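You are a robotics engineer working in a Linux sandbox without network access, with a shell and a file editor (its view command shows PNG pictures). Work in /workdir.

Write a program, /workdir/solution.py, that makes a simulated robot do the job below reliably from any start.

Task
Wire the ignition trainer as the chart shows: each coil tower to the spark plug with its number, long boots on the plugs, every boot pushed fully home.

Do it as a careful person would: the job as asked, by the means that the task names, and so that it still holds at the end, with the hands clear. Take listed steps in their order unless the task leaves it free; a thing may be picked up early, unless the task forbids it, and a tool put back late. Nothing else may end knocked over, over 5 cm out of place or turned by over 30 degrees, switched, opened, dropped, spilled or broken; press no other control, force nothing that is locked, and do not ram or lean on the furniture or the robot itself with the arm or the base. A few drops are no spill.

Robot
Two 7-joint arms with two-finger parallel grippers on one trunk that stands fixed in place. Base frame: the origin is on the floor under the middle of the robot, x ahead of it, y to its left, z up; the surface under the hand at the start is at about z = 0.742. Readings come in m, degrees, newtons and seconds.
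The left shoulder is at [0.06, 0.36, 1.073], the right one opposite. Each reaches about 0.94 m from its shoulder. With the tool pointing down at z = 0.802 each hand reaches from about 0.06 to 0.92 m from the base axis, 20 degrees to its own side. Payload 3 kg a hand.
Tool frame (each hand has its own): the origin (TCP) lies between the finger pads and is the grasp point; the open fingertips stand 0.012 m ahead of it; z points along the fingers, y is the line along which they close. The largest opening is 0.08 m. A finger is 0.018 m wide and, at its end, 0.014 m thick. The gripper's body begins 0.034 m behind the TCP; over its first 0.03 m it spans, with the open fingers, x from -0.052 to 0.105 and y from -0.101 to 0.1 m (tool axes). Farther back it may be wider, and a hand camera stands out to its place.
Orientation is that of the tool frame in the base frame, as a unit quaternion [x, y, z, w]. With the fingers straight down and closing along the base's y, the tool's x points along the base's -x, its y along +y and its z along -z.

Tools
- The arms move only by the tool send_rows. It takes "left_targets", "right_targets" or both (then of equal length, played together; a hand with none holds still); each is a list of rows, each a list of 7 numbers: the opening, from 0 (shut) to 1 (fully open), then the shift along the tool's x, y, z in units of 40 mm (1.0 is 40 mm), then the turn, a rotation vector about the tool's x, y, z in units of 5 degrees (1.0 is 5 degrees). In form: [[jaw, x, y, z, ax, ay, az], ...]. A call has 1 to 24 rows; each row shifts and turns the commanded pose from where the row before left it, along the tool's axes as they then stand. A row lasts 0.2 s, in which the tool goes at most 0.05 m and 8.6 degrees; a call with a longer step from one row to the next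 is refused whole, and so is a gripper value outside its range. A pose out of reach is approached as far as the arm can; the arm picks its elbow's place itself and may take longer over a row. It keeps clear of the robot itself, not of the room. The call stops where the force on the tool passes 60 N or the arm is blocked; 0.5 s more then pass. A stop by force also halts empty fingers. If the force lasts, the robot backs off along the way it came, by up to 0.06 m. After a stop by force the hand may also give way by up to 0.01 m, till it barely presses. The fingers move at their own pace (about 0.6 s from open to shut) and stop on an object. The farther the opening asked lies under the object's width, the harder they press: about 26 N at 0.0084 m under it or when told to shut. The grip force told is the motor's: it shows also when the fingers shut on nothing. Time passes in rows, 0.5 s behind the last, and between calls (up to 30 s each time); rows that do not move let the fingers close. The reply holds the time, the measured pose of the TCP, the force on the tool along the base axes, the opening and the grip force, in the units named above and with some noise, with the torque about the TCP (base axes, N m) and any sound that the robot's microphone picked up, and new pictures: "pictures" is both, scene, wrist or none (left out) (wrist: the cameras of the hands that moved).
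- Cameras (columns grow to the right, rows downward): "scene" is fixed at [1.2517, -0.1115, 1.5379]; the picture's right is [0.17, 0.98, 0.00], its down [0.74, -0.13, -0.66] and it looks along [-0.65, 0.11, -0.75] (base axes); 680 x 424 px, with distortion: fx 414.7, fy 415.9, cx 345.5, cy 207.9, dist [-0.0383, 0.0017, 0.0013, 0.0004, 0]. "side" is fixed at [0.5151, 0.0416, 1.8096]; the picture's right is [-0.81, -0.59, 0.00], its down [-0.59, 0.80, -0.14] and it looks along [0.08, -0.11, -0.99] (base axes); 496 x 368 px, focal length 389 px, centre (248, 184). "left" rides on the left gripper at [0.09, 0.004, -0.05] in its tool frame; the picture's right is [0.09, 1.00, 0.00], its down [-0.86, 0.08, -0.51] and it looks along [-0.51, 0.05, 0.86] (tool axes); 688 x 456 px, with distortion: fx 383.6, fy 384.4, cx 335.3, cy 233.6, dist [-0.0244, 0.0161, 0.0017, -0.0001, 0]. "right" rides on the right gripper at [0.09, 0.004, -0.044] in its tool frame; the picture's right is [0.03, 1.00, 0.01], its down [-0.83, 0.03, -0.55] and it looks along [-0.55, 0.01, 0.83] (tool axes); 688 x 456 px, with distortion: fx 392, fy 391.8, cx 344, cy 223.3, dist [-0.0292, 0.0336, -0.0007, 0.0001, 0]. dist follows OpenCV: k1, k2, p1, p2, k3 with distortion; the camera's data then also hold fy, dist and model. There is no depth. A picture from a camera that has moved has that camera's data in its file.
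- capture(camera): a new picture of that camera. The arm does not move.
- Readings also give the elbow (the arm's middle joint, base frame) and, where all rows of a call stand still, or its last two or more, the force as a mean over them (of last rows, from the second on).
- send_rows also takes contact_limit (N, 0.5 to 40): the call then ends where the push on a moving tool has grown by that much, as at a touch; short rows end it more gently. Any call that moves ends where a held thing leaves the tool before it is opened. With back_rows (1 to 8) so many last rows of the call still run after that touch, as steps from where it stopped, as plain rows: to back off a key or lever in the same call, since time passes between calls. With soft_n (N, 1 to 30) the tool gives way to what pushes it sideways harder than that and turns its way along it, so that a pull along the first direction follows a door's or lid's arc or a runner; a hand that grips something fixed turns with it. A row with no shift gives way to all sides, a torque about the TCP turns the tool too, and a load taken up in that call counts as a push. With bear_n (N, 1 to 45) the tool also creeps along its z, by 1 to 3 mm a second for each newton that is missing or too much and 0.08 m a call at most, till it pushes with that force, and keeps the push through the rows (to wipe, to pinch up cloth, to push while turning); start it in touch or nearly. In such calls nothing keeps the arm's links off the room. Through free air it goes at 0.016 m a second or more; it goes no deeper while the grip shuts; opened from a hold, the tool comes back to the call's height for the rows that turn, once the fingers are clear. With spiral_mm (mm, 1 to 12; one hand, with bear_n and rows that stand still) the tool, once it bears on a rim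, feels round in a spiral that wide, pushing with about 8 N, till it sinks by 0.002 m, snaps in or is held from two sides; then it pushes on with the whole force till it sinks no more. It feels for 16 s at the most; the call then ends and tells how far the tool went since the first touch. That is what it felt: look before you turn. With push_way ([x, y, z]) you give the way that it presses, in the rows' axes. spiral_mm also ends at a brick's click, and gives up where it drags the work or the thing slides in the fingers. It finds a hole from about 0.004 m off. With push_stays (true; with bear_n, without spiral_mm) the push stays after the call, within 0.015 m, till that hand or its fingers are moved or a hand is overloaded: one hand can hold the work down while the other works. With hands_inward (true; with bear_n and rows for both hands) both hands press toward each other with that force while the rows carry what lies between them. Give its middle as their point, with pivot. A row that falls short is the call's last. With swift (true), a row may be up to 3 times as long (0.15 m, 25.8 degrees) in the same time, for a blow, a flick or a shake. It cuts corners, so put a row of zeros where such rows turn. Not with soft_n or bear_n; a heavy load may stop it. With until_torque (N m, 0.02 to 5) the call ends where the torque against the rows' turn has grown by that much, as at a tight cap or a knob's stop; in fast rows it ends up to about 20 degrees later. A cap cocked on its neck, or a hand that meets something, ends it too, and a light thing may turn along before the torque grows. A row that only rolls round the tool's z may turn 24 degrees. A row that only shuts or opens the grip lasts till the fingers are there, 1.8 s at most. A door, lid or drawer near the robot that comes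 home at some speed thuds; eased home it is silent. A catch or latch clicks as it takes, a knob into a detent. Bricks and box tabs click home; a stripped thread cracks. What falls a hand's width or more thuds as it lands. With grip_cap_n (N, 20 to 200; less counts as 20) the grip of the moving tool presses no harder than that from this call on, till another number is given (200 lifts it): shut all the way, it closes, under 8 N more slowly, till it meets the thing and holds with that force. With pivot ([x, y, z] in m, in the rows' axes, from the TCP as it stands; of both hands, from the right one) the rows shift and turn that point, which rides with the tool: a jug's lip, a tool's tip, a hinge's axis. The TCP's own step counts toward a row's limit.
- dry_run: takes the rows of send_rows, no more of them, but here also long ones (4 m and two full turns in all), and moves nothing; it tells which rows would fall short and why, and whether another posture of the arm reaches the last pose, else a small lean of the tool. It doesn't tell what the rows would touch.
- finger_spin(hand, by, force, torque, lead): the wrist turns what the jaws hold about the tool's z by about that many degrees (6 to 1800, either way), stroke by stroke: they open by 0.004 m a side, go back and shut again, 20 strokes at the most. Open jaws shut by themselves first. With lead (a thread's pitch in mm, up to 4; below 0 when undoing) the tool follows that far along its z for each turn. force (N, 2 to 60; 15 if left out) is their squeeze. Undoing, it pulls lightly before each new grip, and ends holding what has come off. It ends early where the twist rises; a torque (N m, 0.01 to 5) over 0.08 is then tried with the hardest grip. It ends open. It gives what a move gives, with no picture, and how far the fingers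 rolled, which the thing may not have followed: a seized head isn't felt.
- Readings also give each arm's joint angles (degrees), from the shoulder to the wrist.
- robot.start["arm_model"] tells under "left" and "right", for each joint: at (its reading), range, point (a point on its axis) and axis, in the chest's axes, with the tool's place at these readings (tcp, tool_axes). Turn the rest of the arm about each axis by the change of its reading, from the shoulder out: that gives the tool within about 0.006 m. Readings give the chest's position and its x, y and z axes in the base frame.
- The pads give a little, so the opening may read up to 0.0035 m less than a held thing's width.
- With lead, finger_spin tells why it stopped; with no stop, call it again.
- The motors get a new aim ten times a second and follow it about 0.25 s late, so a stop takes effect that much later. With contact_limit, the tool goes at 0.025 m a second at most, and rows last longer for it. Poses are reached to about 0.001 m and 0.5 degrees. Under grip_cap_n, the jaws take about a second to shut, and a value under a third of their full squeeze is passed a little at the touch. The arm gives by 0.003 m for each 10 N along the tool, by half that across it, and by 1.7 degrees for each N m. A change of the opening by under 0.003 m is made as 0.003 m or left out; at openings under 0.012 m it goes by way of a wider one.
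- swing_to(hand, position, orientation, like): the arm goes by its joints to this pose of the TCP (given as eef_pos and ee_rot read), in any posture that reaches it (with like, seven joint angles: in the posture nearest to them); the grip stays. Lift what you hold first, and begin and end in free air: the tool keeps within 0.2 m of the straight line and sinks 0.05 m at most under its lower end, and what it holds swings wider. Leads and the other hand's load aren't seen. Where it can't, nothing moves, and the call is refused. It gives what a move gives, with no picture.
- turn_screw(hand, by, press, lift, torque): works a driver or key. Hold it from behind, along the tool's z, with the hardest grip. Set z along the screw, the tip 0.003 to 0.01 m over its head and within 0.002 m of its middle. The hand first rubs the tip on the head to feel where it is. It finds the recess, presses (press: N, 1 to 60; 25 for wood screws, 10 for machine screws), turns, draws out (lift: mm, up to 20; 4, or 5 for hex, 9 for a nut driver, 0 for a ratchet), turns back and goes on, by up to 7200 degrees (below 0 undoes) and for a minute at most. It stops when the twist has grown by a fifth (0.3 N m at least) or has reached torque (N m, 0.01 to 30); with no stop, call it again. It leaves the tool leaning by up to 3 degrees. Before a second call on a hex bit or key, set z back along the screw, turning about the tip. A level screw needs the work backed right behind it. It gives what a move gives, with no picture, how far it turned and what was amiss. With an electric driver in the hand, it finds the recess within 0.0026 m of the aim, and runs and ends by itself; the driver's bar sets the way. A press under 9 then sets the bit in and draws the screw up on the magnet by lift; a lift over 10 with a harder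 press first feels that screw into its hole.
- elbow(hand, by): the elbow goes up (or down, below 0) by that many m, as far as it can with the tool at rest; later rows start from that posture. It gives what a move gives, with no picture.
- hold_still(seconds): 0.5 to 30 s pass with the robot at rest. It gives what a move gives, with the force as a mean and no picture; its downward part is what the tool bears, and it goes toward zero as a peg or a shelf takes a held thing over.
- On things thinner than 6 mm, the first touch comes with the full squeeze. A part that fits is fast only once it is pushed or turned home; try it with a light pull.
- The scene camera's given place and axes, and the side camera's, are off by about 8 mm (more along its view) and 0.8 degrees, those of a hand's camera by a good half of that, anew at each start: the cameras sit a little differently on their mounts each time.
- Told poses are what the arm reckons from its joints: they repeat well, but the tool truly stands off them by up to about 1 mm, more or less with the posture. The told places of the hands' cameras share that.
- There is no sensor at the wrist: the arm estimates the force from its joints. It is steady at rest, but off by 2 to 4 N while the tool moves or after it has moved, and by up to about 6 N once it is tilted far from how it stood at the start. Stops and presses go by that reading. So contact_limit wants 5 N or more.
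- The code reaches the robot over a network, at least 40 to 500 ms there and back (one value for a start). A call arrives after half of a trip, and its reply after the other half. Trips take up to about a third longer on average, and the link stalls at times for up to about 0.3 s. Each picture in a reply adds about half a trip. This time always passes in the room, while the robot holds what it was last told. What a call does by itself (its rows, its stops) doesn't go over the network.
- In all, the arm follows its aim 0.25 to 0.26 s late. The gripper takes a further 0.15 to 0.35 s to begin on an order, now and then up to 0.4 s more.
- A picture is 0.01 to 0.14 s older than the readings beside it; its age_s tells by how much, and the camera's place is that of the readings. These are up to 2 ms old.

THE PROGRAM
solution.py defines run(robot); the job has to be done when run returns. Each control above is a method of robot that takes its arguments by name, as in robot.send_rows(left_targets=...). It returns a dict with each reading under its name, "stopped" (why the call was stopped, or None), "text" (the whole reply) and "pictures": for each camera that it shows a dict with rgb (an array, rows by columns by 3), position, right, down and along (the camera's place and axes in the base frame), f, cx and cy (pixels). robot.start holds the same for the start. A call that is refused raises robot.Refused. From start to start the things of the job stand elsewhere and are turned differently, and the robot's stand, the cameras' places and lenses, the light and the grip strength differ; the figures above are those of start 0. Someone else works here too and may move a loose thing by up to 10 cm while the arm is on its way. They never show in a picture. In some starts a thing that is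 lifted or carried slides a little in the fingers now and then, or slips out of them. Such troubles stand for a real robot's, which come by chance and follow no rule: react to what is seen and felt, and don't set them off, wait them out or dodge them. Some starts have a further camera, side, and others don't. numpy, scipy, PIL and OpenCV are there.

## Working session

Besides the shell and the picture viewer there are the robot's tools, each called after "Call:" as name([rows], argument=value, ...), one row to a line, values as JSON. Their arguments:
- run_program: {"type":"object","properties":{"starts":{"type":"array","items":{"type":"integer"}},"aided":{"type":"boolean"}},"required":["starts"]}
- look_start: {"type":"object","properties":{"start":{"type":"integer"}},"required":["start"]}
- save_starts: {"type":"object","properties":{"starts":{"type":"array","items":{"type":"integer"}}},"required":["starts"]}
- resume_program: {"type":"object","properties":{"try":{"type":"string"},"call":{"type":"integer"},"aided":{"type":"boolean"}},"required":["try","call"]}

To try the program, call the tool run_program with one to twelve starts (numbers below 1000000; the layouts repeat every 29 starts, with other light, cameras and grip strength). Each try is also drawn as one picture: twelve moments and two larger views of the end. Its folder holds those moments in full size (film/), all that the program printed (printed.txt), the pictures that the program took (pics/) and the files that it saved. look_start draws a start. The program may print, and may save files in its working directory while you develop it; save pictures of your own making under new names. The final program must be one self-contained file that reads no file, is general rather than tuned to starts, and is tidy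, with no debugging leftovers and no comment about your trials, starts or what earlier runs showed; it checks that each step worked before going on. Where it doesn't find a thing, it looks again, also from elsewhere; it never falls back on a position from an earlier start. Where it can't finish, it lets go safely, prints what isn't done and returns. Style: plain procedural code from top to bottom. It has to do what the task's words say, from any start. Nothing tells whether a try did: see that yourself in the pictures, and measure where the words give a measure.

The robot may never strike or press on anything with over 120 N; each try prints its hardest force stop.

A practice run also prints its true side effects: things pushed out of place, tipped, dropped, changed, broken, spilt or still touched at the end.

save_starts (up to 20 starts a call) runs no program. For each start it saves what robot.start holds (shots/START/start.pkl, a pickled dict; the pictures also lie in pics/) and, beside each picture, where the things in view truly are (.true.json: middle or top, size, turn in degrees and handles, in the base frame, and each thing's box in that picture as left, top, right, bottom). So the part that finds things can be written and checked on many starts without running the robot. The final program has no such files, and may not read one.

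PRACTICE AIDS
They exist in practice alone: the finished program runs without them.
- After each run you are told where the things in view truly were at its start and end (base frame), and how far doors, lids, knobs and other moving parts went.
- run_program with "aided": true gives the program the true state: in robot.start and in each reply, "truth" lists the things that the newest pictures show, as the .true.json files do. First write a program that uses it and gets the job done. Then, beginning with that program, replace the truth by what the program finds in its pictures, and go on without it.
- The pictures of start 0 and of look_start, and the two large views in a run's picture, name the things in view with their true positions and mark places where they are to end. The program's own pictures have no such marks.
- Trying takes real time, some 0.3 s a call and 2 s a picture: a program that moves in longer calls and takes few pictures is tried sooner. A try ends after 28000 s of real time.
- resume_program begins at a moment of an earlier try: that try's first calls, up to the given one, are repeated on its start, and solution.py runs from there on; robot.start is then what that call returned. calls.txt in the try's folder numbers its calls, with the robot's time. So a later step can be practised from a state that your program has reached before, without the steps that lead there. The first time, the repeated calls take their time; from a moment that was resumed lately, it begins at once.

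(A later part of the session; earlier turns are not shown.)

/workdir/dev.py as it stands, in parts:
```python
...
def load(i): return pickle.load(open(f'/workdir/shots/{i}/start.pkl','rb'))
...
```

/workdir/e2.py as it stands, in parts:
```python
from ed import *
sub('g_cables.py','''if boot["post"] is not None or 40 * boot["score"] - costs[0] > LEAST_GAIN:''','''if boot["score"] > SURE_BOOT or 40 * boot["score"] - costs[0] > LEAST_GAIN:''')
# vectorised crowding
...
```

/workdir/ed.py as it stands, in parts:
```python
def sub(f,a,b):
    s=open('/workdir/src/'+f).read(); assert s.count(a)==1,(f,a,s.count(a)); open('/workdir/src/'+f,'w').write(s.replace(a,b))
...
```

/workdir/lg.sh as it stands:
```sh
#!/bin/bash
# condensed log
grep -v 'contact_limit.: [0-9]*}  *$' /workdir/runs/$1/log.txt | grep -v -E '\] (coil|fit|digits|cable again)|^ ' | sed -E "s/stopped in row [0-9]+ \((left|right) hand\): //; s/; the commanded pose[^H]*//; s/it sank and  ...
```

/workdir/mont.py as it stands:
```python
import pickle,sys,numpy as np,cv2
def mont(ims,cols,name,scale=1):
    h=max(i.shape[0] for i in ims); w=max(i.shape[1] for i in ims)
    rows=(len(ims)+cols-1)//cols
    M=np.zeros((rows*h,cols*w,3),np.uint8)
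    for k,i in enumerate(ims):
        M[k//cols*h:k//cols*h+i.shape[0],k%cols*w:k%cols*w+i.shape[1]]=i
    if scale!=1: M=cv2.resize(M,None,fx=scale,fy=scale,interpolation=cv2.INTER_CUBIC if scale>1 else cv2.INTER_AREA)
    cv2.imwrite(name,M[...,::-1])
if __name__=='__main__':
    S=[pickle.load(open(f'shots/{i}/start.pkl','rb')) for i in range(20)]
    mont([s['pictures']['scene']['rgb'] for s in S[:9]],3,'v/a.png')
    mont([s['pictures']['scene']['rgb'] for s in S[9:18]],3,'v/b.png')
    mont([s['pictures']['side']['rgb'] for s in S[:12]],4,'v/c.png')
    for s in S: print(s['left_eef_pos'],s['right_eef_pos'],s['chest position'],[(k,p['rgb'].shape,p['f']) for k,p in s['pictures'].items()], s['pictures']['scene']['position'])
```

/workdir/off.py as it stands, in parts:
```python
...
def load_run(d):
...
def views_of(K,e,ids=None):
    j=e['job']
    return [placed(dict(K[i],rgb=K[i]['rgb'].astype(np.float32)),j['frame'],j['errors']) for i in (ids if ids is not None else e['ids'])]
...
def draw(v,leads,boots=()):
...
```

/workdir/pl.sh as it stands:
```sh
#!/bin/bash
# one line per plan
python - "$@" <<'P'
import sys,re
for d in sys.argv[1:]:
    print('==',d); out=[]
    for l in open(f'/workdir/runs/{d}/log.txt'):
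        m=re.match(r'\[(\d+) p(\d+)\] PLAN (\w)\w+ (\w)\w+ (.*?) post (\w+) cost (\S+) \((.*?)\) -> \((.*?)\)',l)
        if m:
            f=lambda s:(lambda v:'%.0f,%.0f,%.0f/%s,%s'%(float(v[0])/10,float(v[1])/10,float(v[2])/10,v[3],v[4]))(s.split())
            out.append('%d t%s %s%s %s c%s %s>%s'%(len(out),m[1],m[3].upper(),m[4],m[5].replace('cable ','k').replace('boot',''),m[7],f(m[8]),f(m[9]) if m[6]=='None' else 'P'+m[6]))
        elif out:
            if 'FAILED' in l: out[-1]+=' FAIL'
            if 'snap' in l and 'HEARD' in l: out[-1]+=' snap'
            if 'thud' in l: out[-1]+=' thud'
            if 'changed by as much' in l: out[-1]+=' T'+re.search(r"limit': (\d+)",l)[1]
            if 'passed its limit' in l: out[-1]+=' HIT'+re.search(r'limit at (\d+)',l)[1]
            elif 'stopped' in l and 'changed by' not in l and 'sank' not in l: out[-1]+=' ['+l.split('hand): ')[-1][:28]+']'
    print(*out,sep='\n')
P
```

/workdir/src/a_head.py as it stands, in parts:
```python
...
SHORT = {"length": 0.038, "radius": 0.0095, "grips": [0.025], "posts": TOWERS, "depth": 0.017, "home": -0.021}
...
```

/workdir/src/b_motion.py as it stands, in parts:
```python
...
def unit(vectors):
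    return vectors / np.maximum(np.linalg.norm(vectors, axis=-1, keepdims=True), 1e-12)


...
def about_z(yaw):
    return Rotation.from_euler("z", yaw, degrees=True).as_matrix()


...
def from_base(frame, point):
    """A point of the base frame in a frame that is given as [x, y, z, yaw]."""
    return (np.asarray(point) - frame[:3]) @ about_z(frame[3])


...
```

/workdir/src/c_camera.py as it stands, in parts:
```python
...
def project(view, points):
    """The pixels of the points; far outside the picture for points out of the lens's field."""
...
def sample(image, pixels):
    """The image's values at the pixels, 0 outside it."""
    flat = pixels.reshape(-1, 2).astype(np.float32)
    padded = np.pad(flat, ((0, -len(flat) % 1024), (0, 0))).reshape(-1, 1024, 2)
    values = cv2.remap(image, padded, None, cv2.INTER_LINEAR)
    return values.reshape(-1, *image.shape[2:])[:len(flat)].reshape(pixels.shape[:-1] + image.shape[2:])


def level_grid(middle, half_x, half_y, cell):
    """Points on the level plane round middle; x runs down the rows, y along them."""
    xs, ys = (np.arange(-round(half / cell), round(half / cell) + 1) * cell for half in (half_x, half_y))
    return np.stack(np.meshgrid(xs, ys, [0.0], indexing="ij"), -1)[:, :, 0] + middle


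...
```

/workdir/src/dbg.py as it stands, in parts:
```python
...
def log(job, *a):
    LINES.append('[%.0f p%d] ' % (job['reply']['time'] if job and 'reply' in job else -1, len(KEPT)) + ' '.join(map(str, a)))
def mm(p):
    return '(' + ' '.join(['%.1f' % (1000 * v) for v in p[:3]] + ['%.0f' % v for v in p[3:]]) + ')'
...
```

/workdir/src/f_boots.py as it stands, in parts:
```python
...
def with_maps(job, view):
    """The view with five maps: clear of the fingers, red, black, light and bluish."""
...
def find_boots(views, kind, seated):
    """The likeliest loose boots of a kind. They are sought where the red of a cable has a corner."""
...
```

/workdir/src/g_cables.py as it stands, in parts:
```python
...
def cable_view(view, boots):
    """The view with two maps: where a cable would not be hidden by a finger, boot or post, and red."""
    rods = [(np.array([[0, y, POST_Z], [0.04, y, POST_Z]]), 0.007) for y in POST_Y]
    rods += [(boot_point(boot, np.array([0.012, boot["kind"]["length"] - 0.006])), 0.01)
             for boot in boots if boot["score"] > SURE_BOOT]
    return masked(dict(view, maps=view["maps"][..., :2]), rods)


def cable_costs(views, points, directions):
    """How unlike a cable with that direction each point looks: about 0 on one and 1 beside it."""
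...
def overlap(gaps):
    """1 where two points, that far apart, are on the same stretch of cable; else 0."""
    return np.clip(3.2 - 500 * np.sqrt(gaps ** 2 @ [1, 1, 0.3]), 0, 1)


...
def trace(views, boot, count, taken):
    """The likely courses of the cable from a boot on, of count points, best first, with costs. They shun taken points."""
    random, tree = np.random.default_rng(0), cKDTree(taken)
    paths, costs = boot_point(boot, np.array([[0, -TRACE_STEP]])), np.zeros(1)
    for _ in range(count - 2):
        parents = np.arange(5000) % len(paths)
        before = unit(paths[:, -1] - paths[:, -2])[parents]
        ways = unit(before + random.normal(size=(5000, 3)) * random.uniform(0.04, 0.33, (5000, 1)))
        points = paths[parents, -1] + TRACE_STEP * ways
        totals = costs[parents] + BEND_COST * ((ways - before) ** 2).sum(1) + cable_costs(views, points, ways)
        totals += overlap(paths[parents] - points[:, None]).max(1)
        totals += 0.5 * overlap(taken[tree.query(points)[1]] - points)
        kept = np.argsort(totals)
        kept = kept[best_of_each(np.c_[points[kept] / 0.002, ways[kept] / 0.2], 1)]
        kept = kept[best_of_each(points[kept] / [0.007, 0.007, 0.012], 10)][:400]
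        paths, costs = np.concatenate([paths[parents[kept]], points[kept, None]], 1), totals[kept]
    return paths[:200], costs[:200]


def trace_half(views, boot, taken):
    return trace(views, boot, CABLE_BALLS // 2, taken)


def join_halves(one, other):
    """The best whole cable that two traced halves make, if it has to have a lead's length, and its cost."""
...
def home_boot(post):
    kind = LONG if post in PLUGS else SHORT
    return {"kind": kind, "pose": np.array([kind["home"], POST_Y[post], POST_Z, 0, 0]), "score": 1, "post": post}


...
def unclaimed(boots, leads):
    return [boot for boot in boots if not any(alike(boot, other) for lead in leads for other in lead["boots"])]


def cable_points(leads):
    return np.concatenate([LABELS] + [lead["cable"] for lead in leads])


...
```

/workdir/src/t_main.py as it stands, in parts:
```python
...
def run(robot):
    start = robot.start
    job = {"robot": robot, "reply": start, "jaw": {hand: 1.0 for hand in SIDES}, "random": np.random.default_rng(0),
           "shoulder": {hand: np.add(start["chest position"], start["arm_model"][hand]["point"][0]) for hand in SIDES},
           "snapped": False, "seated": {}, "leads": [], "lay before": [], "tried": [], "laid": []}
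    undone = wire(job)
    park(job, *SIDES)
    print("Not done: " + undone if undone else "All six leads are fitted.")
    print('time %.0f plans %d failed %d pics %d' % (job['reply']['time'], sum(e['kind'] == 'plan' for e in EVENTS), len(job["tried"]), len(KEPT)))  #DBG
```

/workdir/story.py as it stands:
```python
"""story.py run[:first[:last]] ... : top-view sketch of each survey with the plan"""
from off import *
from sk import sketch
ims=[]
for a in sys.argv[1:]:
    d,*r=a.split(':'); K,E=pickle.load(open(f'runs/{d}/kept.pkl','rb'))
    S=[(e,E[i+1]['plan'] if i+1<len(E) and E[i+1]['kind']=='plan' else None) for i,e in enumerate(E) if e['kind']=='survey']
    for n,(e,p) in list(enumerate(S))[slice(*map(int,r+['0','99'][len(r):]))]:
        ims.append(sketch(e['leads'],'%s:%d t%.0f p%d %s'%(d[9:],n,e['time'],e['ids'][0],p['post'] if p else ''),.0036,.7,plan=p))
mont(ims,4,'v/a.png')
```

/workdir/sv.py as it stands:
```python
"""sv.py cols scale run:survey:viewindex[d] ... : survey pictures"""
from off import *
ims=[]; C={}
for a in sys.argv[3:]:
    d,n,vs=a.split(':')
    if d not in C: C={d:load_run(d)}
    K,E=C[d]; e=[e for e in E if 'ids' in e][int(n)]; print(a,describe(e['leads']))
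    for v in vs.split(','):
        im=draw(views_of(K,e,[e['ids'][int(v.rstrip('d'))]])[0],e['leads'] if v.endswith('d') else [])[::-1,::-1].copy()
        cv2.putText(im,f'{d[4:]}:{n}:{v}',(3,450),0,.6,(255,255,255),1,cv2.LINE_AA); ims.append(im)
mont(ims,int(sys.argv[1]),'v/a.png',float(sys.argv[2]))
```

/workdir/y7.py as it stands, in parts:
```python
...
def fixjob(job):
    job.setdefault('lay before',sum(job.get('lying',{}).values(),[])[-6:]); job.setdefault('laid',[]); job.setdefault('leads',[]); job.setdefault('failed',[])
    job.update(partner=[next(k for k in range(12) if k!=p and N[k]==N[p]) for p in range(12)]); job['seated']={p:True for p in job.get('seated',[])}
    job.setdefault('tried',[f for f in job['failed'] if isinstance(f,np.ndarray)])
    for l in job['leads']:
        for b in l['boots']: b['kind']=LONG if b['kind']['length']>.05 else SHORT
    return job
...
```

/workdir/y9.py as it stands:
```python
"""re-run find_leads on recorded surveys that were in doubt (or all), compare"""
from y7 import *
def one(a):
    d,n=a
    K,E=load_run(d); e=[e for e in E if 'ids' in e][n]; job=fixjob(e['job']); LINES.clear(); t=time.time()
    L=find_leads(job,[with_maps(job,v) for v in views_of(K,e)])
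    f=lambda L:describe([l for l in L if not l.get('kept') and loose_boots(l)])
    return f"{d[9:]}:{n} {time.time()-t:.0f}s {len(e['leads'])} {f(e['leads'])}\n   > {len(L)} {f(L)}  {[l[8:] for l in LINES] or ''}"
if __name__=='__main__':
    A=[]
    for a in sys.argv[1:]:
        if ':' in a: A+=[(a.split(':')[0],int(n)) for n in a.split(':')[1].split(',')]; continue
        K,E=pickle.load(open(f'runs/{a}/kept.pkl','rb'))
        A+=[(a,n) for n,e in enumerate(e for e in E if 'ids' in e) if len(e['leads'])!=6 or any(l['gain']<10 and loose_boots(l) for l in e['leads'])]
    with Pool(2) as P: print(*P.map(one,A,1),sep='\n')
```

```bash
cd /workdir && ./pl.sh 023_start{31,34,43} | cut -c1-110; grep -c -E 'SHED' runs/023_start*/log.txt | tr '\n' ' '; grep -l REFUSED runs/023_start*/log.txt; for s in 29 31 32 34 36 38 39 40 41 43 44 45; do echo -n "$s: "; grep 'home?' runs/023_start$s/log.txt | awk '{printf "%s:%.1f%s ", $4, $5*1000, ($6=="True"?"":"!")}'; echo; done
```

```text
== 023_start31
0 t104 Ll rake135 c-15.7 -2,-3,2/180,-33>-12,-3,2/180,-33
1 t176 Ll k128 c-14.6 -11,-4,1/277,0>-22,52,6/705,0 thud
2 t256 Ll  c-10.5 -11,22,2/302,15>P2 snap
3 t349 Ls  c-68.0 -16,43,2/257,-26>P8 snap
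4 t437 Rl k99 c-3.0 -6,-19,2/159,-30>-17,-9,6/560,-30
5 t521 Rl  c-7.7 -27,-14,1/206,-0>P3 snap
6 t643 Rs k327 c-60.2 -30,-13,14/31,0>-13,-17,6/92,0 FAIL
7 t696 Rs k398 c-60.5 -34,-10,21/27,0>-13,-23,6/85,0 FAIL
8 t748 Rs k355 c-60.4 -33,-13,13/338,0>-13,-20,6/85,0 FAIL
9 t796 Rs k369 c-60.8 -32,-9,20/-133,0>-15,-16,6/470,0 FAIL
10 t860 Rs k412 c-59.4 -36,-9,9/115,-15>-13,-29,6/-63,-15 FAIL
11 t923 Rs k298 c-59.5 -28,-11,13/38,0>-14,-16,6/106,0 FAIL
12 t973 Rs k412 c-62.7 -39,-13,12/-178,0>-17,-12,6/470,0 FAIL
13 t1036 Rs k341 c-60.4 -30,-7,18/-146,0>-14,-18,6/467,0 FAIL
14 t1114 Rs k312 c-60.5 -28,-5,15/-144,0>-14,-21,6/457,0 FAIL
15 t1176 Rs k412 c-60.7 -36,-12,13/352,0>-13,-24,6/85,0 FAIL
16 t1204 Rs  c-65.0 -15,-22,2/405,-11>P9 snap
17 t1285 Ll  c-6.2 -27,12,2/52,7>P0 snap
18 t1376 Ls  c-68.4 -21,5,2/276,16>P6 snap
19 t1462 Ll  c-0.9 -6,50,2/344,8>P1 snap
20 t1553 Ls  c-66.7 -16,47,2/254,-34>P10 snap
21 t1642 Rl  c-0.8 -27,-26,1/106,1>P4 snap
22 t1730 Rs  c-67.6 -16,-48,2/462,-28>P7 snap
23 t1815 Ls  c8.9 -23,24,2/289,6>-13,13,1/430,6 T12
24 t1903 Rl  c2.9 -28,5,1/134,-1>P5 snap
25 t1995 Rs  c-70.3 -22,-53,1/269,4>P11 snap
== 023_start34
0 t126 Ll k128 c-15.0 -2,37,1/92,-15>-11,41,6/287,-15
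1 t198 Ll  c-16.1 -12,-0,2/257,8>P2 T8 snap
2 t295 Ls  c-62.3 -12,38,2/235,-31>P8 T8 FAIL
3 t350 Ls k398 c-61.4 -15,33,1/56,0>-12,12,6/-85,0
4 t420 Ls k355 c-57.7 -11,16,4/-91,0>-12,18,6/-112,0
5 t472 Ls k398 c-55.1 -8,12,3/-53,0>-12,12,6/-85,0
6 t528 Ls k284 c-52.8 -15,21,4/-36,0>-14,23,6/-67,0
7 t576 Ls k383 c-50.0 -8,14,3/-48,0>-11,37,6/50,0
8 t636 Ls rake390 c-50.6 -8,29,2/180,-33>-12,29,2/180,-33
9 t682 Ls  c-63.7 -9,35,2/230,-35>P8 T8 snap
10 t779 Rl  c-17.5 -8,-9,2/67,9>P5 snap
11 t879 Rs  c-66.2 -12,-50,2/299,6>P11 snap
12 t968 Ll  c-1.6 -16,56,1/99,0>P0 snap
13 t1060 Ls  c-68.7 -14,48,2/235,-35>P6 snap
14 t1153 Rl  c-1.1 -24,10,1/114,-0>P3 snap
15 t1250 Rs k398 c-60.5 -13,-33,1/-23,15>-16,-13,6/492,15
16 t1314 Rs  c-61.9 -11,-6,2/78,-4>P9 snap
17 t1383 Rl  c-1.1 -27,-26,1/107,-0>P4 snap
18 t1462 Rs  c-67.9 -14,-44,2/472,-26>P7 snap
19 t1546 Ll  c0.8 -28,23,1/268,0>P1 [the held thing left the tool] FAIL
20 t1585 Ll k85 c9.6 -28,34,1/269,0>-19,44,6/421,0
21 t1663 Ll  c-9.0 -14,48,2/24,8>P1 snap
22 t1740 Rs  c-62.6 -12,4,2/306,6>P10 snap
== 023_start43
0 t79 Rl k85 c-15.9 -8,-20,2/-240,-30>-18,-51,6/41,-30
1 t154 Ll k57 c-8.9 -16,2,1/337,0>-12,50,6/700,0
2 t225 Rl  c-1.4 -27,-27,2/126,16>P3 snap
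3 t314 Rs  c-70.3 -16,-45,1/279,2>P9 snap
4 t389 Rl  c-0.4 -26,-1,1/70,-0>P4 snap
5 t468 Rs  c-70.1 -15,-48,2/284,6>P7 snap
6 t549 Ll k28 c0.9 -16,30,1/293,0>-27,-0,6/620,0
7 t636 Ll  c-6.6 -27,-3,1/236,0>P2 snap
8 t727 Ls  c-69.8 -17,44,2/79,8>P8 snap
9 t801 Ll  c-4.0 -27,26,1/219,-0>P1 snap
10 t883 Ls  c-67.4 -15,49,2/256,-34>P10 snap
11 t964 Ls  c6.8 -9,67,2/54,7>-10,10,1/410,7
12 t1041 Rs  c7.1 -11,9,7/38,19>-13,1,1/430,19 T12
13 t1108 Rl k114 c4.0 -26,-6,1/355,0>-18,-32,6/676,0
14 t1174 Rl  c-0.4 -11,-42,1/311,1>P5 snap
15 t1249 Rs  c-65.7 -18,-56,2/283,-2>P11
16 t1351 Rs k383 c-62.2 -9,-24,6/59,0>-15,-25,6/438,0
17 t1395 Rs k355 c-59.8 -11,-27,5/101,0>-13,-35,6/320,0
18 t1442 Rs  c-70.2 -7,-42,2/318,6>P11 snap
19 t1509 Rs  c7.8 -15,-65,1/297,5>-10,-10,1/310,5 T12
20 t1594 Ls  c9.4 -11,-10,7/328,17>-10,41,1/310,17
21 t1661 Ll  c-2.4 -8,45,1/354,-1>P0 snap
22 t1732 Ls  c-70.0 -19,57,1/91,5>P6 snap
runs/023_start29/log.txt:0 runs/023_start31/log.txt:2 runs/023_start32/log.txt:0 runs/023_start34/log.txt:0 runs/023_start36/log.txt:0 runs/023_start38/log.txt:2 runs/023_start39/log.txt:0 runs/023_start40/log.txt:1 runs/023_start41/log.txt:0 runs/023_start43/log.txt:1 runs/023_start44/log.txt:0 runs/023_start45/log.txt:0 29: 9:-2.3! 5:-1.5 4:-1.0 3:-2.0 11:-0.5 10:-0.0 9:-1.3 8:1.0 7:-0.3 6:1.2 2:-0.5 1:-0.5 0:-0.8 
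31: 3:-0.0 3:0.2 3:-0.0 3:-0.3 3:-0.0 3:0.2 3:0.2 3:-0.0 3:-0.3 3:-0.0 5:-1.3 4:-0.5 3:-0.3 11:0.5 10:0.7 9:-1.5 8:0.2 7:-1.0 6:-0.8 2:-2.3 1:-1.5 0:-2.3 
32: 9:-2.8! 5:-0.0 4:0.2 3:-0.3 11:-0.3 10:1.0 9:0.2 8:-0.0 7:-1.5 6:-0.3 2:-0.8 1:-2.3 0:-1.8 
34: 5:-1.0 4:-1.3 3:-0.5 11:-1.0 10:-0.0 9:-0.3 8:-2.5 7:-1.8 6:-0.3 2:-1.5 1:-0.5 0:-3.0 
36: 5:-1.5 4:-1.0 3:-1.5 11:-0.3 10:-1.3 9:-0.5 8:-0.8 7:-0.8 6:0.7 2:-1.5 1:-1.3 0:-1.8 
38: 5:0.7 4:1.0 3:0.5 11:-0.0 10:1.0 9:-1.5 8:-0.8 7:0.2 6:0.2 2:-0.0 1:-1.3 0:-2.5 
39: 5:-1.0 4:-0.0 3:-0.8 11:-1.0 10:1.0 9:0.2 8:-0.3 7:-0.3 6:-0.0 2:0.5 1:-0.3 0:-0.3 
40: 5:-2.8 4:-2.3 3:-0.5 11:-1.0 10:-0.3 9:-1.3 8:-0.0 7:-0.8 6:-1.0 2:-1.3 1:-2.0 0:-0.8 
41: 5:-0.5 4:0.5 3:-0.3 11:-0.0 10:-0.0 9:-1.8 8:-1.3 7:-1.3 6:-1.8 2:-1.8 1:-2.5 0:-2.5 
43: 11:0.0! 5:-1.8 4:-1.8 3:-2.5 11:-0.5 10:-0.5 9:-1.0 8:-1.0 7:-1.8 6:-1.3 2:-1.0 1:-2.5 0:0.2 
44: 5:-0.3 4:-1.5 3:-0.3 11:-1.5 10:0.7 9:-1.3 8:-0.5 7:-1.8 6:-1.5 2:-0.5 1:-1.8 0:-1.3 
45: 5:-1.3 4:-2.0 3:-2.0 11:-0.8 10:-2.3 9:-0.5 8:-0.0 7:-1.3 6:-1.5 2:-0.8 1:-2.0 0:-0.5 
```

View /workdir/runs/023_start31/film.png

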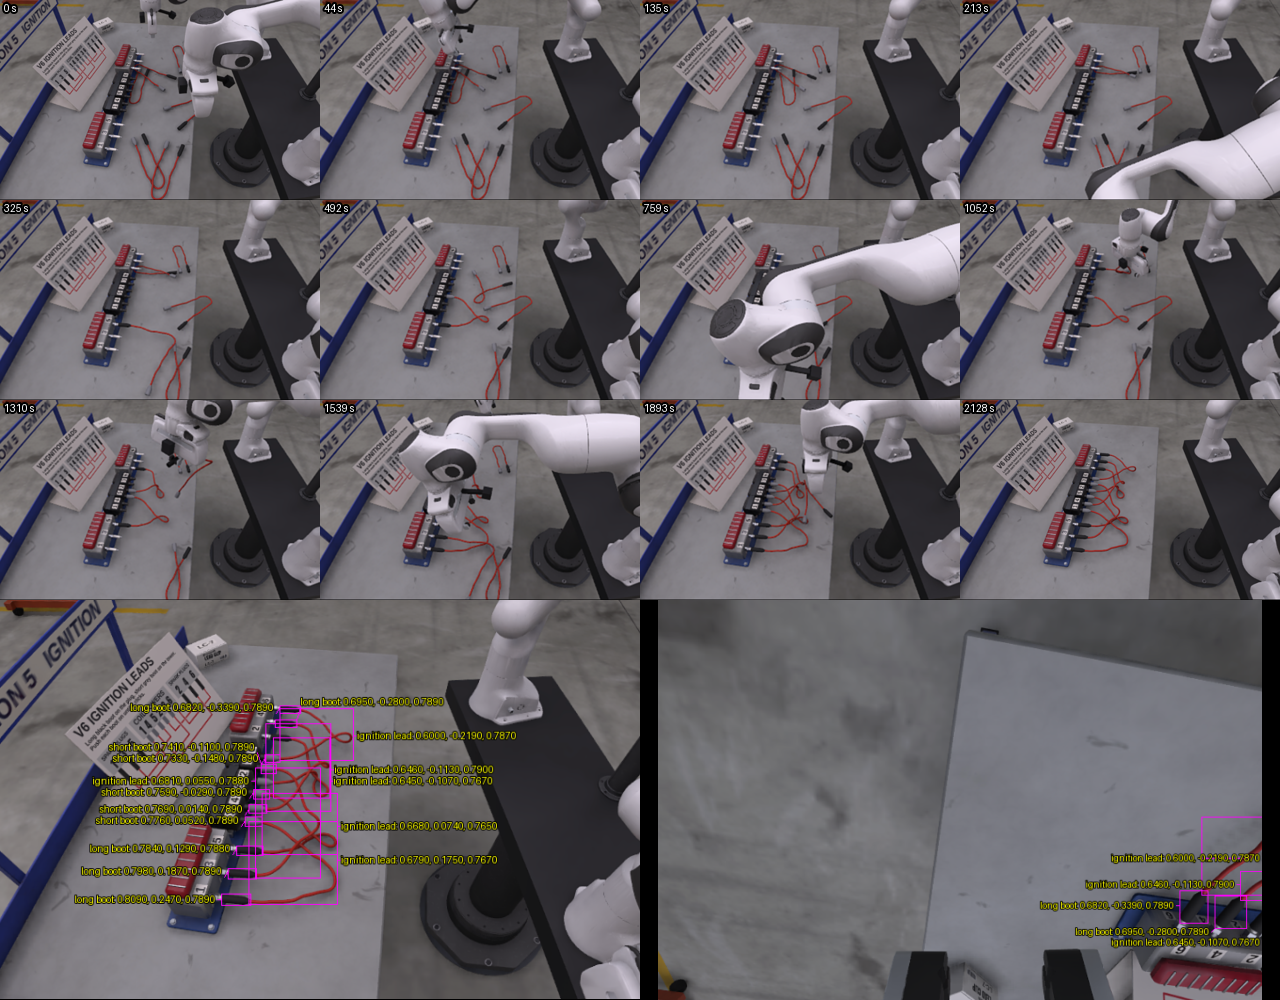

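```bash
cd /workdir && ./lg.sh 023_start31 | awk -F'[][ ]' '$2>520 && $2<700' | grep -v ramp | cut -c1-200; python sv.py 3 0.75 023_start31:6:1d,3d,5d,7d,6d,4d >/dev/null
```

```text
[521 p63] PLAN right long boot post 3 cost -7.7 (-267.7 -137.4 14.0 206 -0 0) -> (-54.5 -180.0 57.9 0 0 0) [ 0.3 -8.6]
[529 p64] boot again (-242.5 -125.2 8.6 206 -0) (-242.6 -125.3 8.3 207 1) 0.99 0.9
[534 p64] shut depth 5.2 (5.5) squeeze 1.2 62.7
[577 p64] right (-21.5 -180.4 57.8 -0 -2 -0) F [-2. 0. 2.] gap 0.0158 {bear_n: 20, spiral_mm: 6} SANK 
[577 p64] off (-10.0 -0.4 0.1 -0 -2 -0)
[581 p64] right (-14.7 -180.1 57.8 -0 -2 -0) F [-29. -4. 8.] gap 0.0158 {} HEARD snap
[581 p64] pushed (-14.7 -180.1 57.8 -0 -2 -0) 29 True
[592 p65] snag? 1791 82
[605 p71] survey 6 =P2 P8 g22 minf | =-26,-29:0.9 -22,-26:0.8 g26 m26 | =-28,10:1.0 -20,2:0.8 g25 m25 | =-9,51:1.0 -6,61:0.9 g28 m28 | =-28,28:1.0 -24,26:0.9 g20 m17 | P3 -37,-8:0.0 g8 m0
[618 p75] survey 10 =P2 P8 g22 minf | =-26,-29:0.9 -22,-26:0.8 g26 m26 | =-28,10:1.0 -20,2:0.9 g25 m25 | =-9,51:1.0 -6,61:0.9 g28 m28 | =-28,28:1.0 -24,26:0.9 g20 m17 | P3 -36,-9:0.0 g5 m0
[634 p76] home? 3 -1.0408340855860843e-17 True
[643 p76] PLAN right short cable 327 post None cost -60.2 (-297.3 -127.5 143.3 31 0 0) -> (-133.5 -167.4 55.0 92 0 0) [ 2.4 -70. 2. ]
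[647 p78] snag? 0 0
[647 p78] FAILED
[660 p84] survey 6 =P2 P8 g22 minf | =-26,-29:0.9 -22,-26:0.8 g26 m26 | =-28,10:1.0 -20,2:0.9 g25 m25 | =-9,51:0.9 -6,61:0.9 g28 m28 | =-28,28:1.0 -24,26:0.9 g20 m17 | P3 -1,-18:0.0 g12 m0
[673 p88] survey 10 =P2 P8 g22 minf | =-26,-29:0.9 -22,-26:0.8 g26 m26 | =-28,10:1.0 -20,2:0.9 g25 m25 | =-9,51:0.9 -6,61:0.9 g28 m28 | =-28,28:1.0 -24,26:0.9 g20 m17 | P3 -37,-10:0.0 g11 m0
[687 p89] home? 3 0.00024 True
[696 p89] PLAN right short cable 398 post None cost -60.5 (-337.7 -99.1 206.2 27 0 0) -> (-133.4 -228.2 55.0 85 0 0) [ 1.9 -70. 2.2]
```

View /workdir/v/a.png

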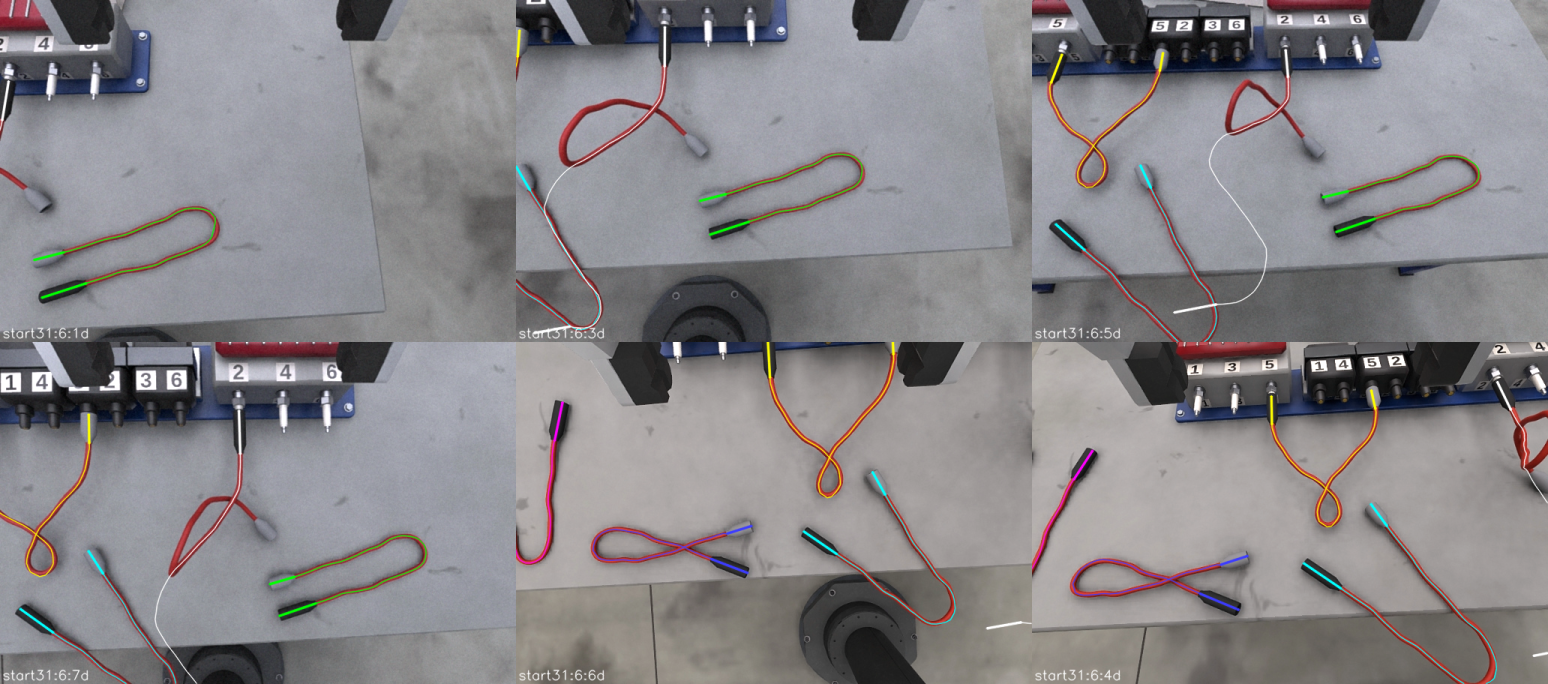

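```bash
cd /workdir && cat > y10.py <<'E'
from y7 import *
d,n=sys.argv[1].split(':'); post=int(sys.argv[2])
K,E=load_run(d); e=[e for e in E if 'ids' in e][int(n)]; job=fixjob(e['job'])
V=[with_maps(job,v) for v in views_of(K,e)]
seated=[home_boot(p) for p in job['seated']]
S=find_boots(V,SHORT,[b for b in seated if b['kind'] is SHORT])
kept=[l for l in e['leads'] if l.get('kept')]
S=unclaimed(S,kept); print([(mm(b['pose']),round(b['score'],2)) for b in S])
C=[cable_view(v,seated+S) for v in V]; taken=cable_points(kept)
H=[trace_half(C,b,taken) for b in (home_boot(post),S[0])]
ims=[]
for h in H:
    p=h[0][0]; print(h[1][0]); print((p[:,2]*1000).round().astype(int)); print(cable_costs(C,p,unit(np.gradient(p,axis=0))).round(1)); w=unit(np.diff(p,axis=0)); print(np.linalg.norm(np.diff(w,axis=0),axis=1).round(1))
print(join_halves(*H)[1])
for v in V:
    im=draw(v,[{'cable':h[0][0],'boots':[]} for h in H]); c=project(v,H[1][0][0].mean(0)).astype(int)
    if 0<c[0]<688 and 0<c[1]<456: ims.append(cv2.resize(cv2.getRectSubPix(im,(240,200),tuple(map(float,c))),None,fx=1.5,fy=1.5)[::-1,::-1])
mont(ims,4,'v/a.png')
E
python y10.py 023_start31:6 3
```

```text
[('(-128.8 -201.0 19.4 225 -13)', np.float64(0.81)), ('(-94.7 512.6 8.9 67 2)', np.float64(0.53)), ('(-267.9 330.6 9.4 207 1)', np.float64(0.53))]
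7.427815104466846
[ 52  52  53  54  55  56  57  59  61  62  63  64  67  70  73  76  79  83  86  90  93  96 100 103 107 110 114 117 120 123 126]
[0.  0.1 0.1 0.  0.  0.1 0.1 0.  0.  0.1 0.1 0.1 0.  0.  0.1 0.1 0.1 0.1 0.1 0.  0.  0.1 0.1 0.1 0.1 0.2 0.3 0.7 1.3 1.3 1.3]
[0.1 0.1 0.1 0.  0.1 0.1 0.2 0.1 0.1 0.  0.2 0.1 0.1 0.1 0.1 0.  0.  0.  0.  0.  0.1 0.1 0.1 0.  0.1 0.1 0.1 0.  0. ]
12.107364132361996
[19 21 24 27 30 34 38 42 46 49 52 54 56 57 57 57 57 57 56 56 56 55 55 55 54 53 52 51 47 44 41]
[0.3 0.  0.  0.1 0.1 0.2 0.3 0.4 0.5 0.3 0.2 0.1 0.1 0.1 0.1 0.1 0.1 0.4 0.4 0.4 0.4 0.4 0.4 0.4 0.4 0.4 0.4 0.4 0.4 0.4 1.3]
[0.2 0.1 0.1 0.1 0.  0.1 0.6 0.3 0.1 0.1 0.1 0.2 0.2 0.  0.  0.  0.  0.  0.  0.1 0.  0.  0.1 0.  0.1 0.  0.4 0.1 0.1]
1701.7983261704505
```

View /workdir/v/a.png

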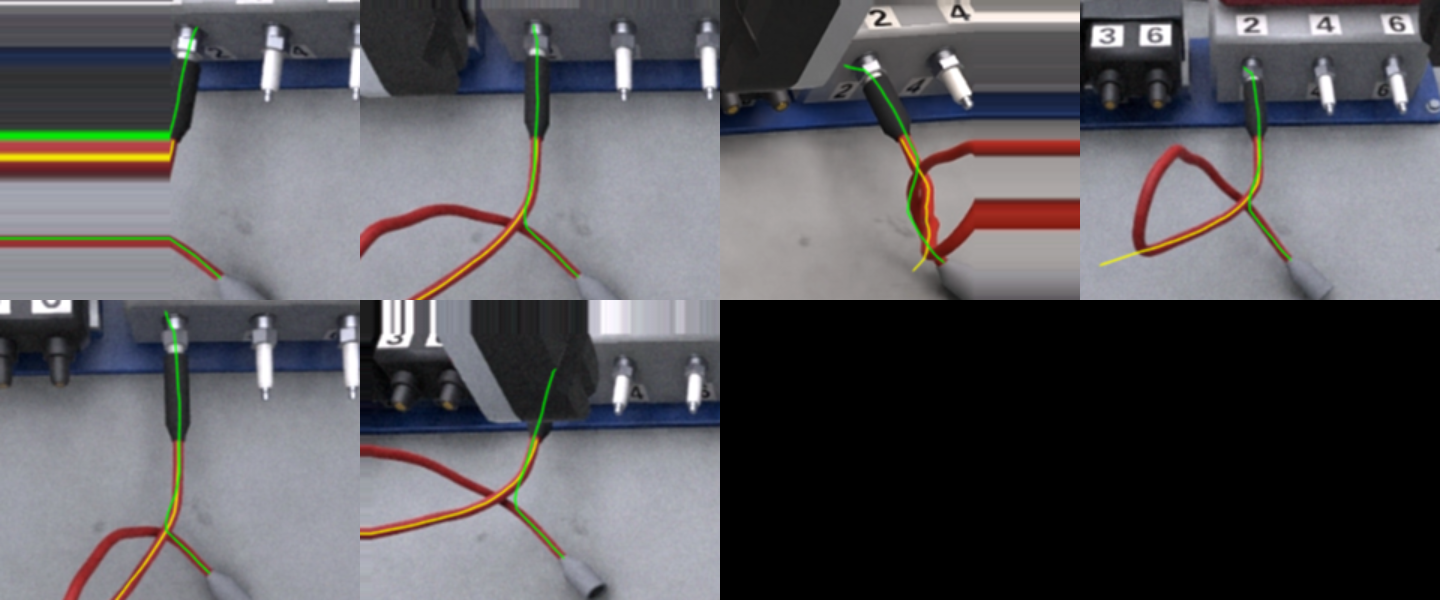

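```bash
cd /workdir && cat > y11.py <<'E'
from y7 import *
K,E=load_run('023_start31'); ims=[]
for n in (6,7,8,12):
    e=[e for e in E if 'ids' in e][n]; job=fixjob(e['job'])
    V=[with_maps(job,v) for v in views_of(K,e)]
    g=np.stack(np.meshgrid(np.arange(-.25,0,.002),np.arange(-.26,-.04,.002),np.arange(0,.22,.002),indexing='ij'),-1)
    t=c=0
    for v in V:
        s=sample(v['maps'][...,:2].copy(),project(v,g)); t=t+s[...,0]*np.clip(s[...,1]/.45,0,1); c=c+s[...,0]
    r=np.where(c>2.5,t/(c+1e-6),0)**3
    for im in (r.max(2)[::-1,::-1],r.max(0).T[::-1,::-1]): ims.append(np.dstack([cv2.resize((im*255).astype(np.uint8),(200,200))]*3))
mont(ims,8,'v/a.png')
E
python y11.py
```

```text
(no output)
```

View /workdir/v/a.png

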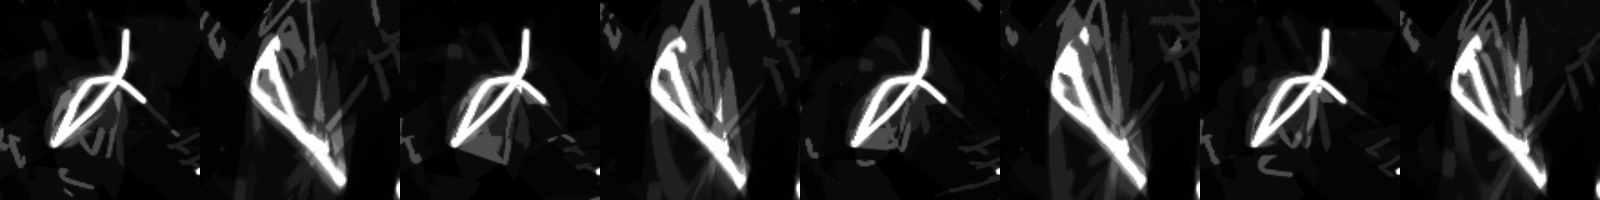

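```bash
cd /workdir && cat > e4.py <<'E'
from ed import *
sub('g_cables.py','''overlap(paths[parents] - points[:, None]).max(1)''','''overlap(paths[parents, :-1] - points[:, None]).max(1)''')
E
python e4.py && python y9.py 023_start31:6,7,9,12 019_start19:4,5 019_start0:23 019_start2:7 | cut -c1-250; python story.py 023_start34:1:10 023_start34:15:18 023_start43:6:7 023_start43:11:22
```

```text
31:6 7s 6 P3 -36,-9:0.0 g5 m0
   > 6 P3 -13,-20:0.8 g28 m28  
31:7 7s 6 P3 -37,-10:0.0 g11 m0
   > 6 P3 -13,-20:0.8 g28 m28  
31:9 6s 6 P3 -36,-13:0.0 g10 m0
   > 6 P3 -13,-20:0.8 g28 m28  
31:12 6s 6 P3 -41,-13:0.0 g5 m0
   > 6 P3 -13,-20:0.8 g28 m28  
19:4 7s 6 6,-19:0.0 -15,-19:0.7 g0 m0
   > 6 1,-22:0.5 -15,-19:0.7 g8 m8  
19:5 9s 6 -25,-22:1.0 -20,-21:0.0 g0 m0 | 4,-16:0.0 -15,-19:0.7 g0 m0
   > 6 1,-22:0.5 -15,-19:0.6 g5 m5 | -25,-22:1.0 -20,-21:0.0 g32 m0  ['lone (-245.7 -215.9 8.4 85 1) 0.99 7.9']
0:23 7s 6 -53,-58:0.0 -13,-45:0.9 g0 m0
   > 6 -30,-55:0.0 -13,-45:0.8 g6 m0  ['lone (-130.3 -453.2 10.8 25 -1) 0.85 27.7']
2:7 10s 6 -52,-53:0.0 -13,-36:1.0 g0 m0 | -4,-17:0.7 1,-18:0.0 g0 m0
   > 6 -32,-54:0.0 -13,-36:0.9 g12 m0 | -4,-17:0.7 1,-19:0.0 g19 m0  ['lone (-133.5 -364.2 10.0 27 2) 0.95 26.2', 'lone (-35.9 -165.5 8.6 263 0) 0.71 9.6']
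```

View /workdir/v/a.png

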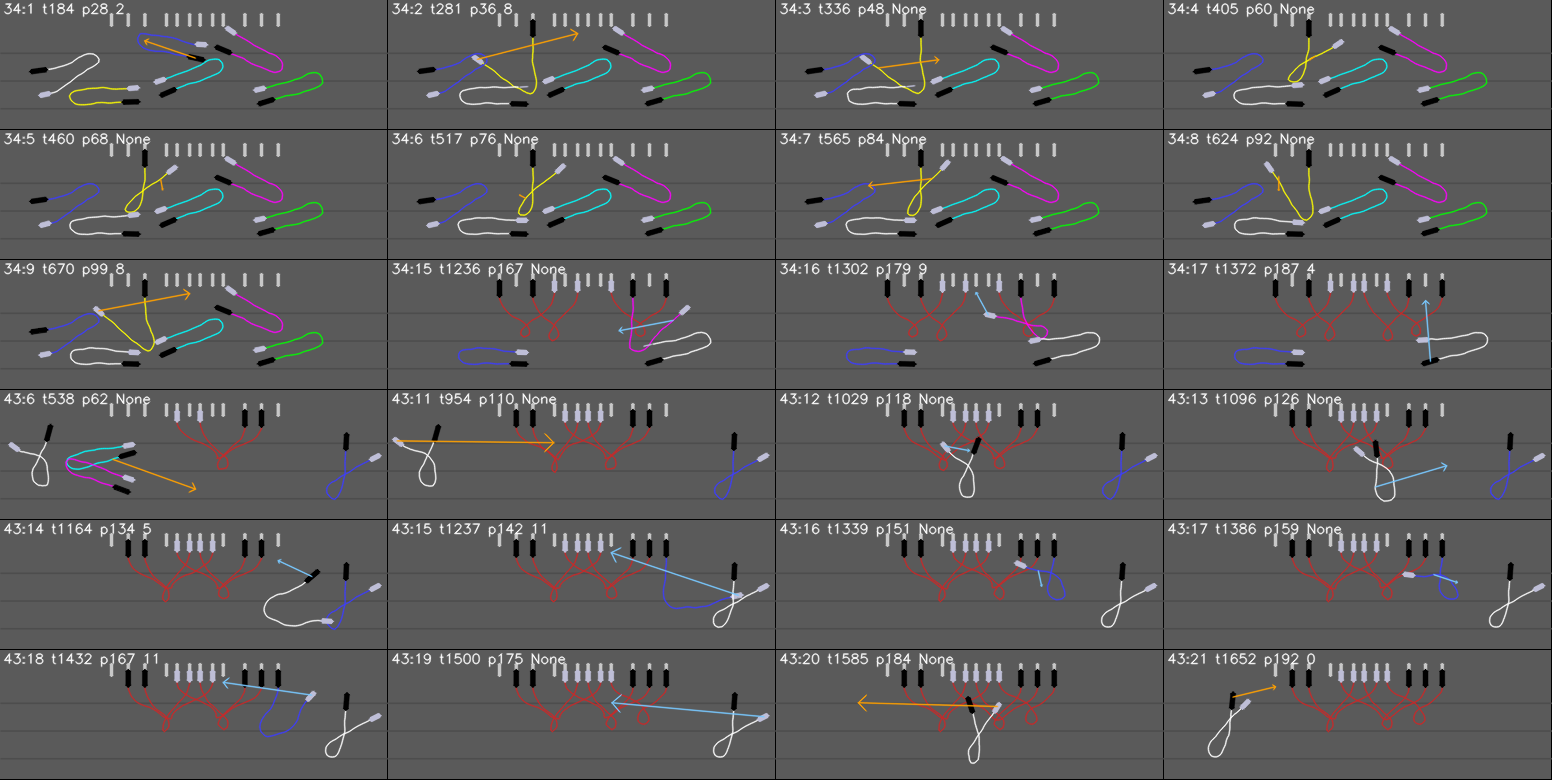

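```bash
cd /workdir && ./lg.sh 023_start43 | awk -F'[][ ]' '$2>1248 && $2<1345' | cut -c1-170; for s in 29 32; do echo == $s; ./lg.sh 023_start$s | grep -B14 -A9 'home? 9.*False' | cut -c1-130 | grep -v survey; done
```

```text
[1249 p148] swung left [-43.3, -25.5, 0.2, 139.8, 0.2, 65.8, -43.1]
[1249 p148] PLAN right short boot post 11 cost -65.7 (-179.6 -560.5 23.3 283 -2 -6) -> (-26.0 -102.0 59.4 0 8 0) [ 4.3 -70. ]
[1252 p149] boot again (-185.7 -536.4 20.8 283 -10) (-185.8 -536.4 20.9 284 -17) 0.95 0.88
[1257 p149] shut depth 7.4 (7.0) squeeze -0.2 20.9
[1295 p149] right (6.3 -103.5 67.2 2 6 0) F [-4. 1. -1.] gap 0.0192 {bear_n: 20, spiral_mm: 6} SANK 
[1295 p149] off (3.3 -1.5 7.4 2 -2 0)
[1296 p149] ramp (6.5 -103.6 67.2 2 5 0) 15
[1297 p149] ramp (6.7 -103.7 67.3 2 5 0) 27
[1298 p149] ramp (6.8 -103.7 67.4 3 5 -0) 35
[1298 p149] ramp (6.9 -104.0 67.5 3 4 0) 42
[1299 p149] ramp (6.9 -104.0 67.5 3 4 0) 44
[1300 p149] ramp (6.9 -104.0 67.5 3 4 0) 47
[1301 p149] ramp (7.0 -104.1 67.6 3 4 0) 51
[1301 p149] pushed (7.0 -104.1 67.6 3 4 0) 51 False
[1309 p150] snag? 3691 291
[1311 p151] home? 11 None False
[1318 p151] ramp (-29.4 -102.1 54.9 -0 8 0) 1
[1318 p151] ramp (-25.6 -101.8 54.8 -0 8 0) 2
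[1319 p151] ramp (-20.7 -101.9 55.1 -0 8 0) 1
[1320 p151] ramp (-16.9 -101.8 54.1 -0 8 0) 1
[1320 p151] pushed (-16.9 -101.8 54.1 -0 8 0) 1 False
[1339 p157] survey 6 P1 P10 g20 minf | P2 P8 g19 minf | P3 P9 g16 minf | P4 P7 g16 minf | P5 -8,-20:0.8 g30 m30 | -12,-54:0.9 -16,-63:0.9 g24 m24
== 29
[523 p63] PLAN right short boot post 9 cost -68.5 (-139.7 -368.4 15.3 292 5 0) -> (-25.4 -19.0 55.5 0 8 0) [ 1.2 -70. ]
[526 p64] boot again (-149.0 -345.6 13.4 292 -3) (-148.8 -345.5 13.0 292 -3) 1.04 0.93
[530 p64] shut depth 5.7 (5.7) squeeze 0.3 67.3
[563 p64] right (-1.0 -19.1 56.6 0 6 0) F [-2. -1. 1.] gap 0.0187 {bear_n: 20, spiral_mm: 6} SANK 
[563 p64] off (-4.2 -0.1 -1.6 0 -2 0)
[564 p64] ramp (-1.0 -19.1 56.7 0 6 0) 14
[564 p64] ramp (-0.9 -18.9 56.7 0 6 0) 27
[565 p64] ramp (-0.7 -19.0 56.7 0 6 -0) 34
[566 p64] ramp (-0.3 -19.0 56.7 0 6 -0) 41
[567 p64] ramp (-0.1 -19.1 56.7 0 6 -0) 44
[568 p64] ramp (0.1 -19.0 56.7 0 6 -0) 47
[568 p64] ramp (0.5 -18.8 56.7 0 6 -0) 52
[568 p64] pushed (0.5 -18.8 56.7 0 6 -0) 52 False
[578 p65] snag? 2321 0
[581 p66] home? 9 -0.00225 False
[592 p66] ramp (-33.1 -19.0 54.5 -0 8 -0) 5
[594 p66] ramp (-31.8 -19.0 54.5 -0 8 -0) 11
[595 p66] ramp (-31.7 -18.7 54.4 -0 8 -0) 23
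[596 p66] ramp (-31.7 -18.0 53.6 -0 8 -1) 29
[596 p66] right (-29.2 -17.3 53.1 -0 8 -1) F [-32. -8. 4.] gap 0.0082 {} HEARD snap
[596 p66] ramp (-29.2 -17.3 53.1 -0 8 -1) 32
[596 p66] pushed (-29.2 -17.3 53.1 -0 8 -1) 32 True
[626 p72] PLAN right long boot post 4 cost -2.5 (-244.1 -245.4 14.0 91 0 0) -> (-54.5 -240.0 57.3 0 0 0) [ 0.2 -2.7]
== 32
[598 p64] boot again (-177.3 -440.1 14.2 286 3) (-177.0 -440.4 13.7 288 2) 0.9 0.86
[604 p64] shut depth 7.2 (7.0) squeeze 1.0 44.6
[644 p64] right (7.5 -18.8 64.2 0 -3 -0) F [ 1. -1. -0.] gap 0.018 {bear_n: 20, spiral_mm: 6} SANK 
[644 p64] off (3.5 0.2 4.5 0 -3 -0)
[645 p64] ramp (7.7 -18.7 64.2 0 -3 -0) 13
[646 p64] ramp (7.7 -18.8 64.2 0 -3 -0) 27
[647 p64] ramp (8.1 -18.7 64.1 0 -4 -0) 37
[648 p64] ramp (8.7 -18.8 64.0 0 -4 -0) 43
[649 p64] ramp (8.7 -18.8 64.0 0 -4 -0) 47
[650 p64] ramp (8.7 -18.8 64.0 0 -4 -0) 48
[652 p64] ramp (8.8 -18.7 64.0 0 -4 -0) 50
[653 p64] ramp (8.8 -18.7 64.0 0 -4 -0) 51
[653 p64] pushed (8.8 -18.7 64.0 0 -4 -0) 51 False
[663 p65] snag? 3560 0
[666 p66] home? 9 -0.00275 False
[674 p66] ramp (-33.5 -19.0 55.1 -0 8 0) 2
[676 p66] ramp (-32.2 -18.8 54.6 -0 8 0) 11
[678 p66] ramp (-32.2 -18.7 53.9 -0 8 0) 21
[678 p66] ramp (-30.4 -18.0 52.0 -0 8 0) 26
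[680 p66] right (-27.6 -18.2 51.6 -0 7 0) F [-30. -4. 2.] gap 0.0105 {} HEARD snap
[680 p66] ramp (-27.6 -18.2 51.6 -0 7 0) 30
[680 p66] pushed (-27.6 -18.2 51.6 -0 7 0) 30 True
[682 p66] right (-35.0 -19.6 60.1 0 8 0) F [ 3. -3. 0.] gap 0.0088 {} the held thing left the tool
```

```bash
cd /workdir && cat > y12.py <<'E'
from off import *
import json
ims=[]
R={0:'023_start29',1:'019_start1',2:'023_start31',3:'023_start32',4:'019_start4',5:'023_start34',6:'019_start6',7:'023_start36',8:'019_start8',9:'023_start38',10:'023_start39',11:'023_start40',12:'023_start41',13:'022_start13',14:'023_start43',15:'022_start15',16:'023_start45',17:'019_start17',18:'022_start18',19:'019_start19'}
import re
for k,d in R.items():
    l=[l for l in open(f'runs/{d}/log.txt') if '] fit ' in l][-1]; fr=np.array(l.split('[')[-1].split()[:4],float)
    S=pickle.load(open(f'shots/{k+29}/start.pkl','rb'))['pictures']['scene']
    v={'place':from_base(fr,S['position']),'axes':about_z(-fr[3])@np.array([S['right'],S['down'],S['along']]).T,'focal':np.array([S['f'],S.get('fy',S['f'])]),'centre':np.array([S['cx'],S['cy']]),'dist':np.array(S.get('dist',[0]*5))}
    im=sample(np.asarray(S['rgb'],np.float32),project(v,level_grid([0,0,0],.42,.8,.004)))[::-1,::-1]
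    im=np.clip(im*140/np.median(im),0,255).astype(np.uint8).copy(); im[105,::4]=(0,255,0); im[::4,[50,100,300,350]]=(0,255,0); cv2.putText(im,str(k+29),(3,14),0,.5,(255,255,0),1); ims.append(im)
mont(ims,4,'v/a.png')
E
python y12.py
```

```text
(no output)
```

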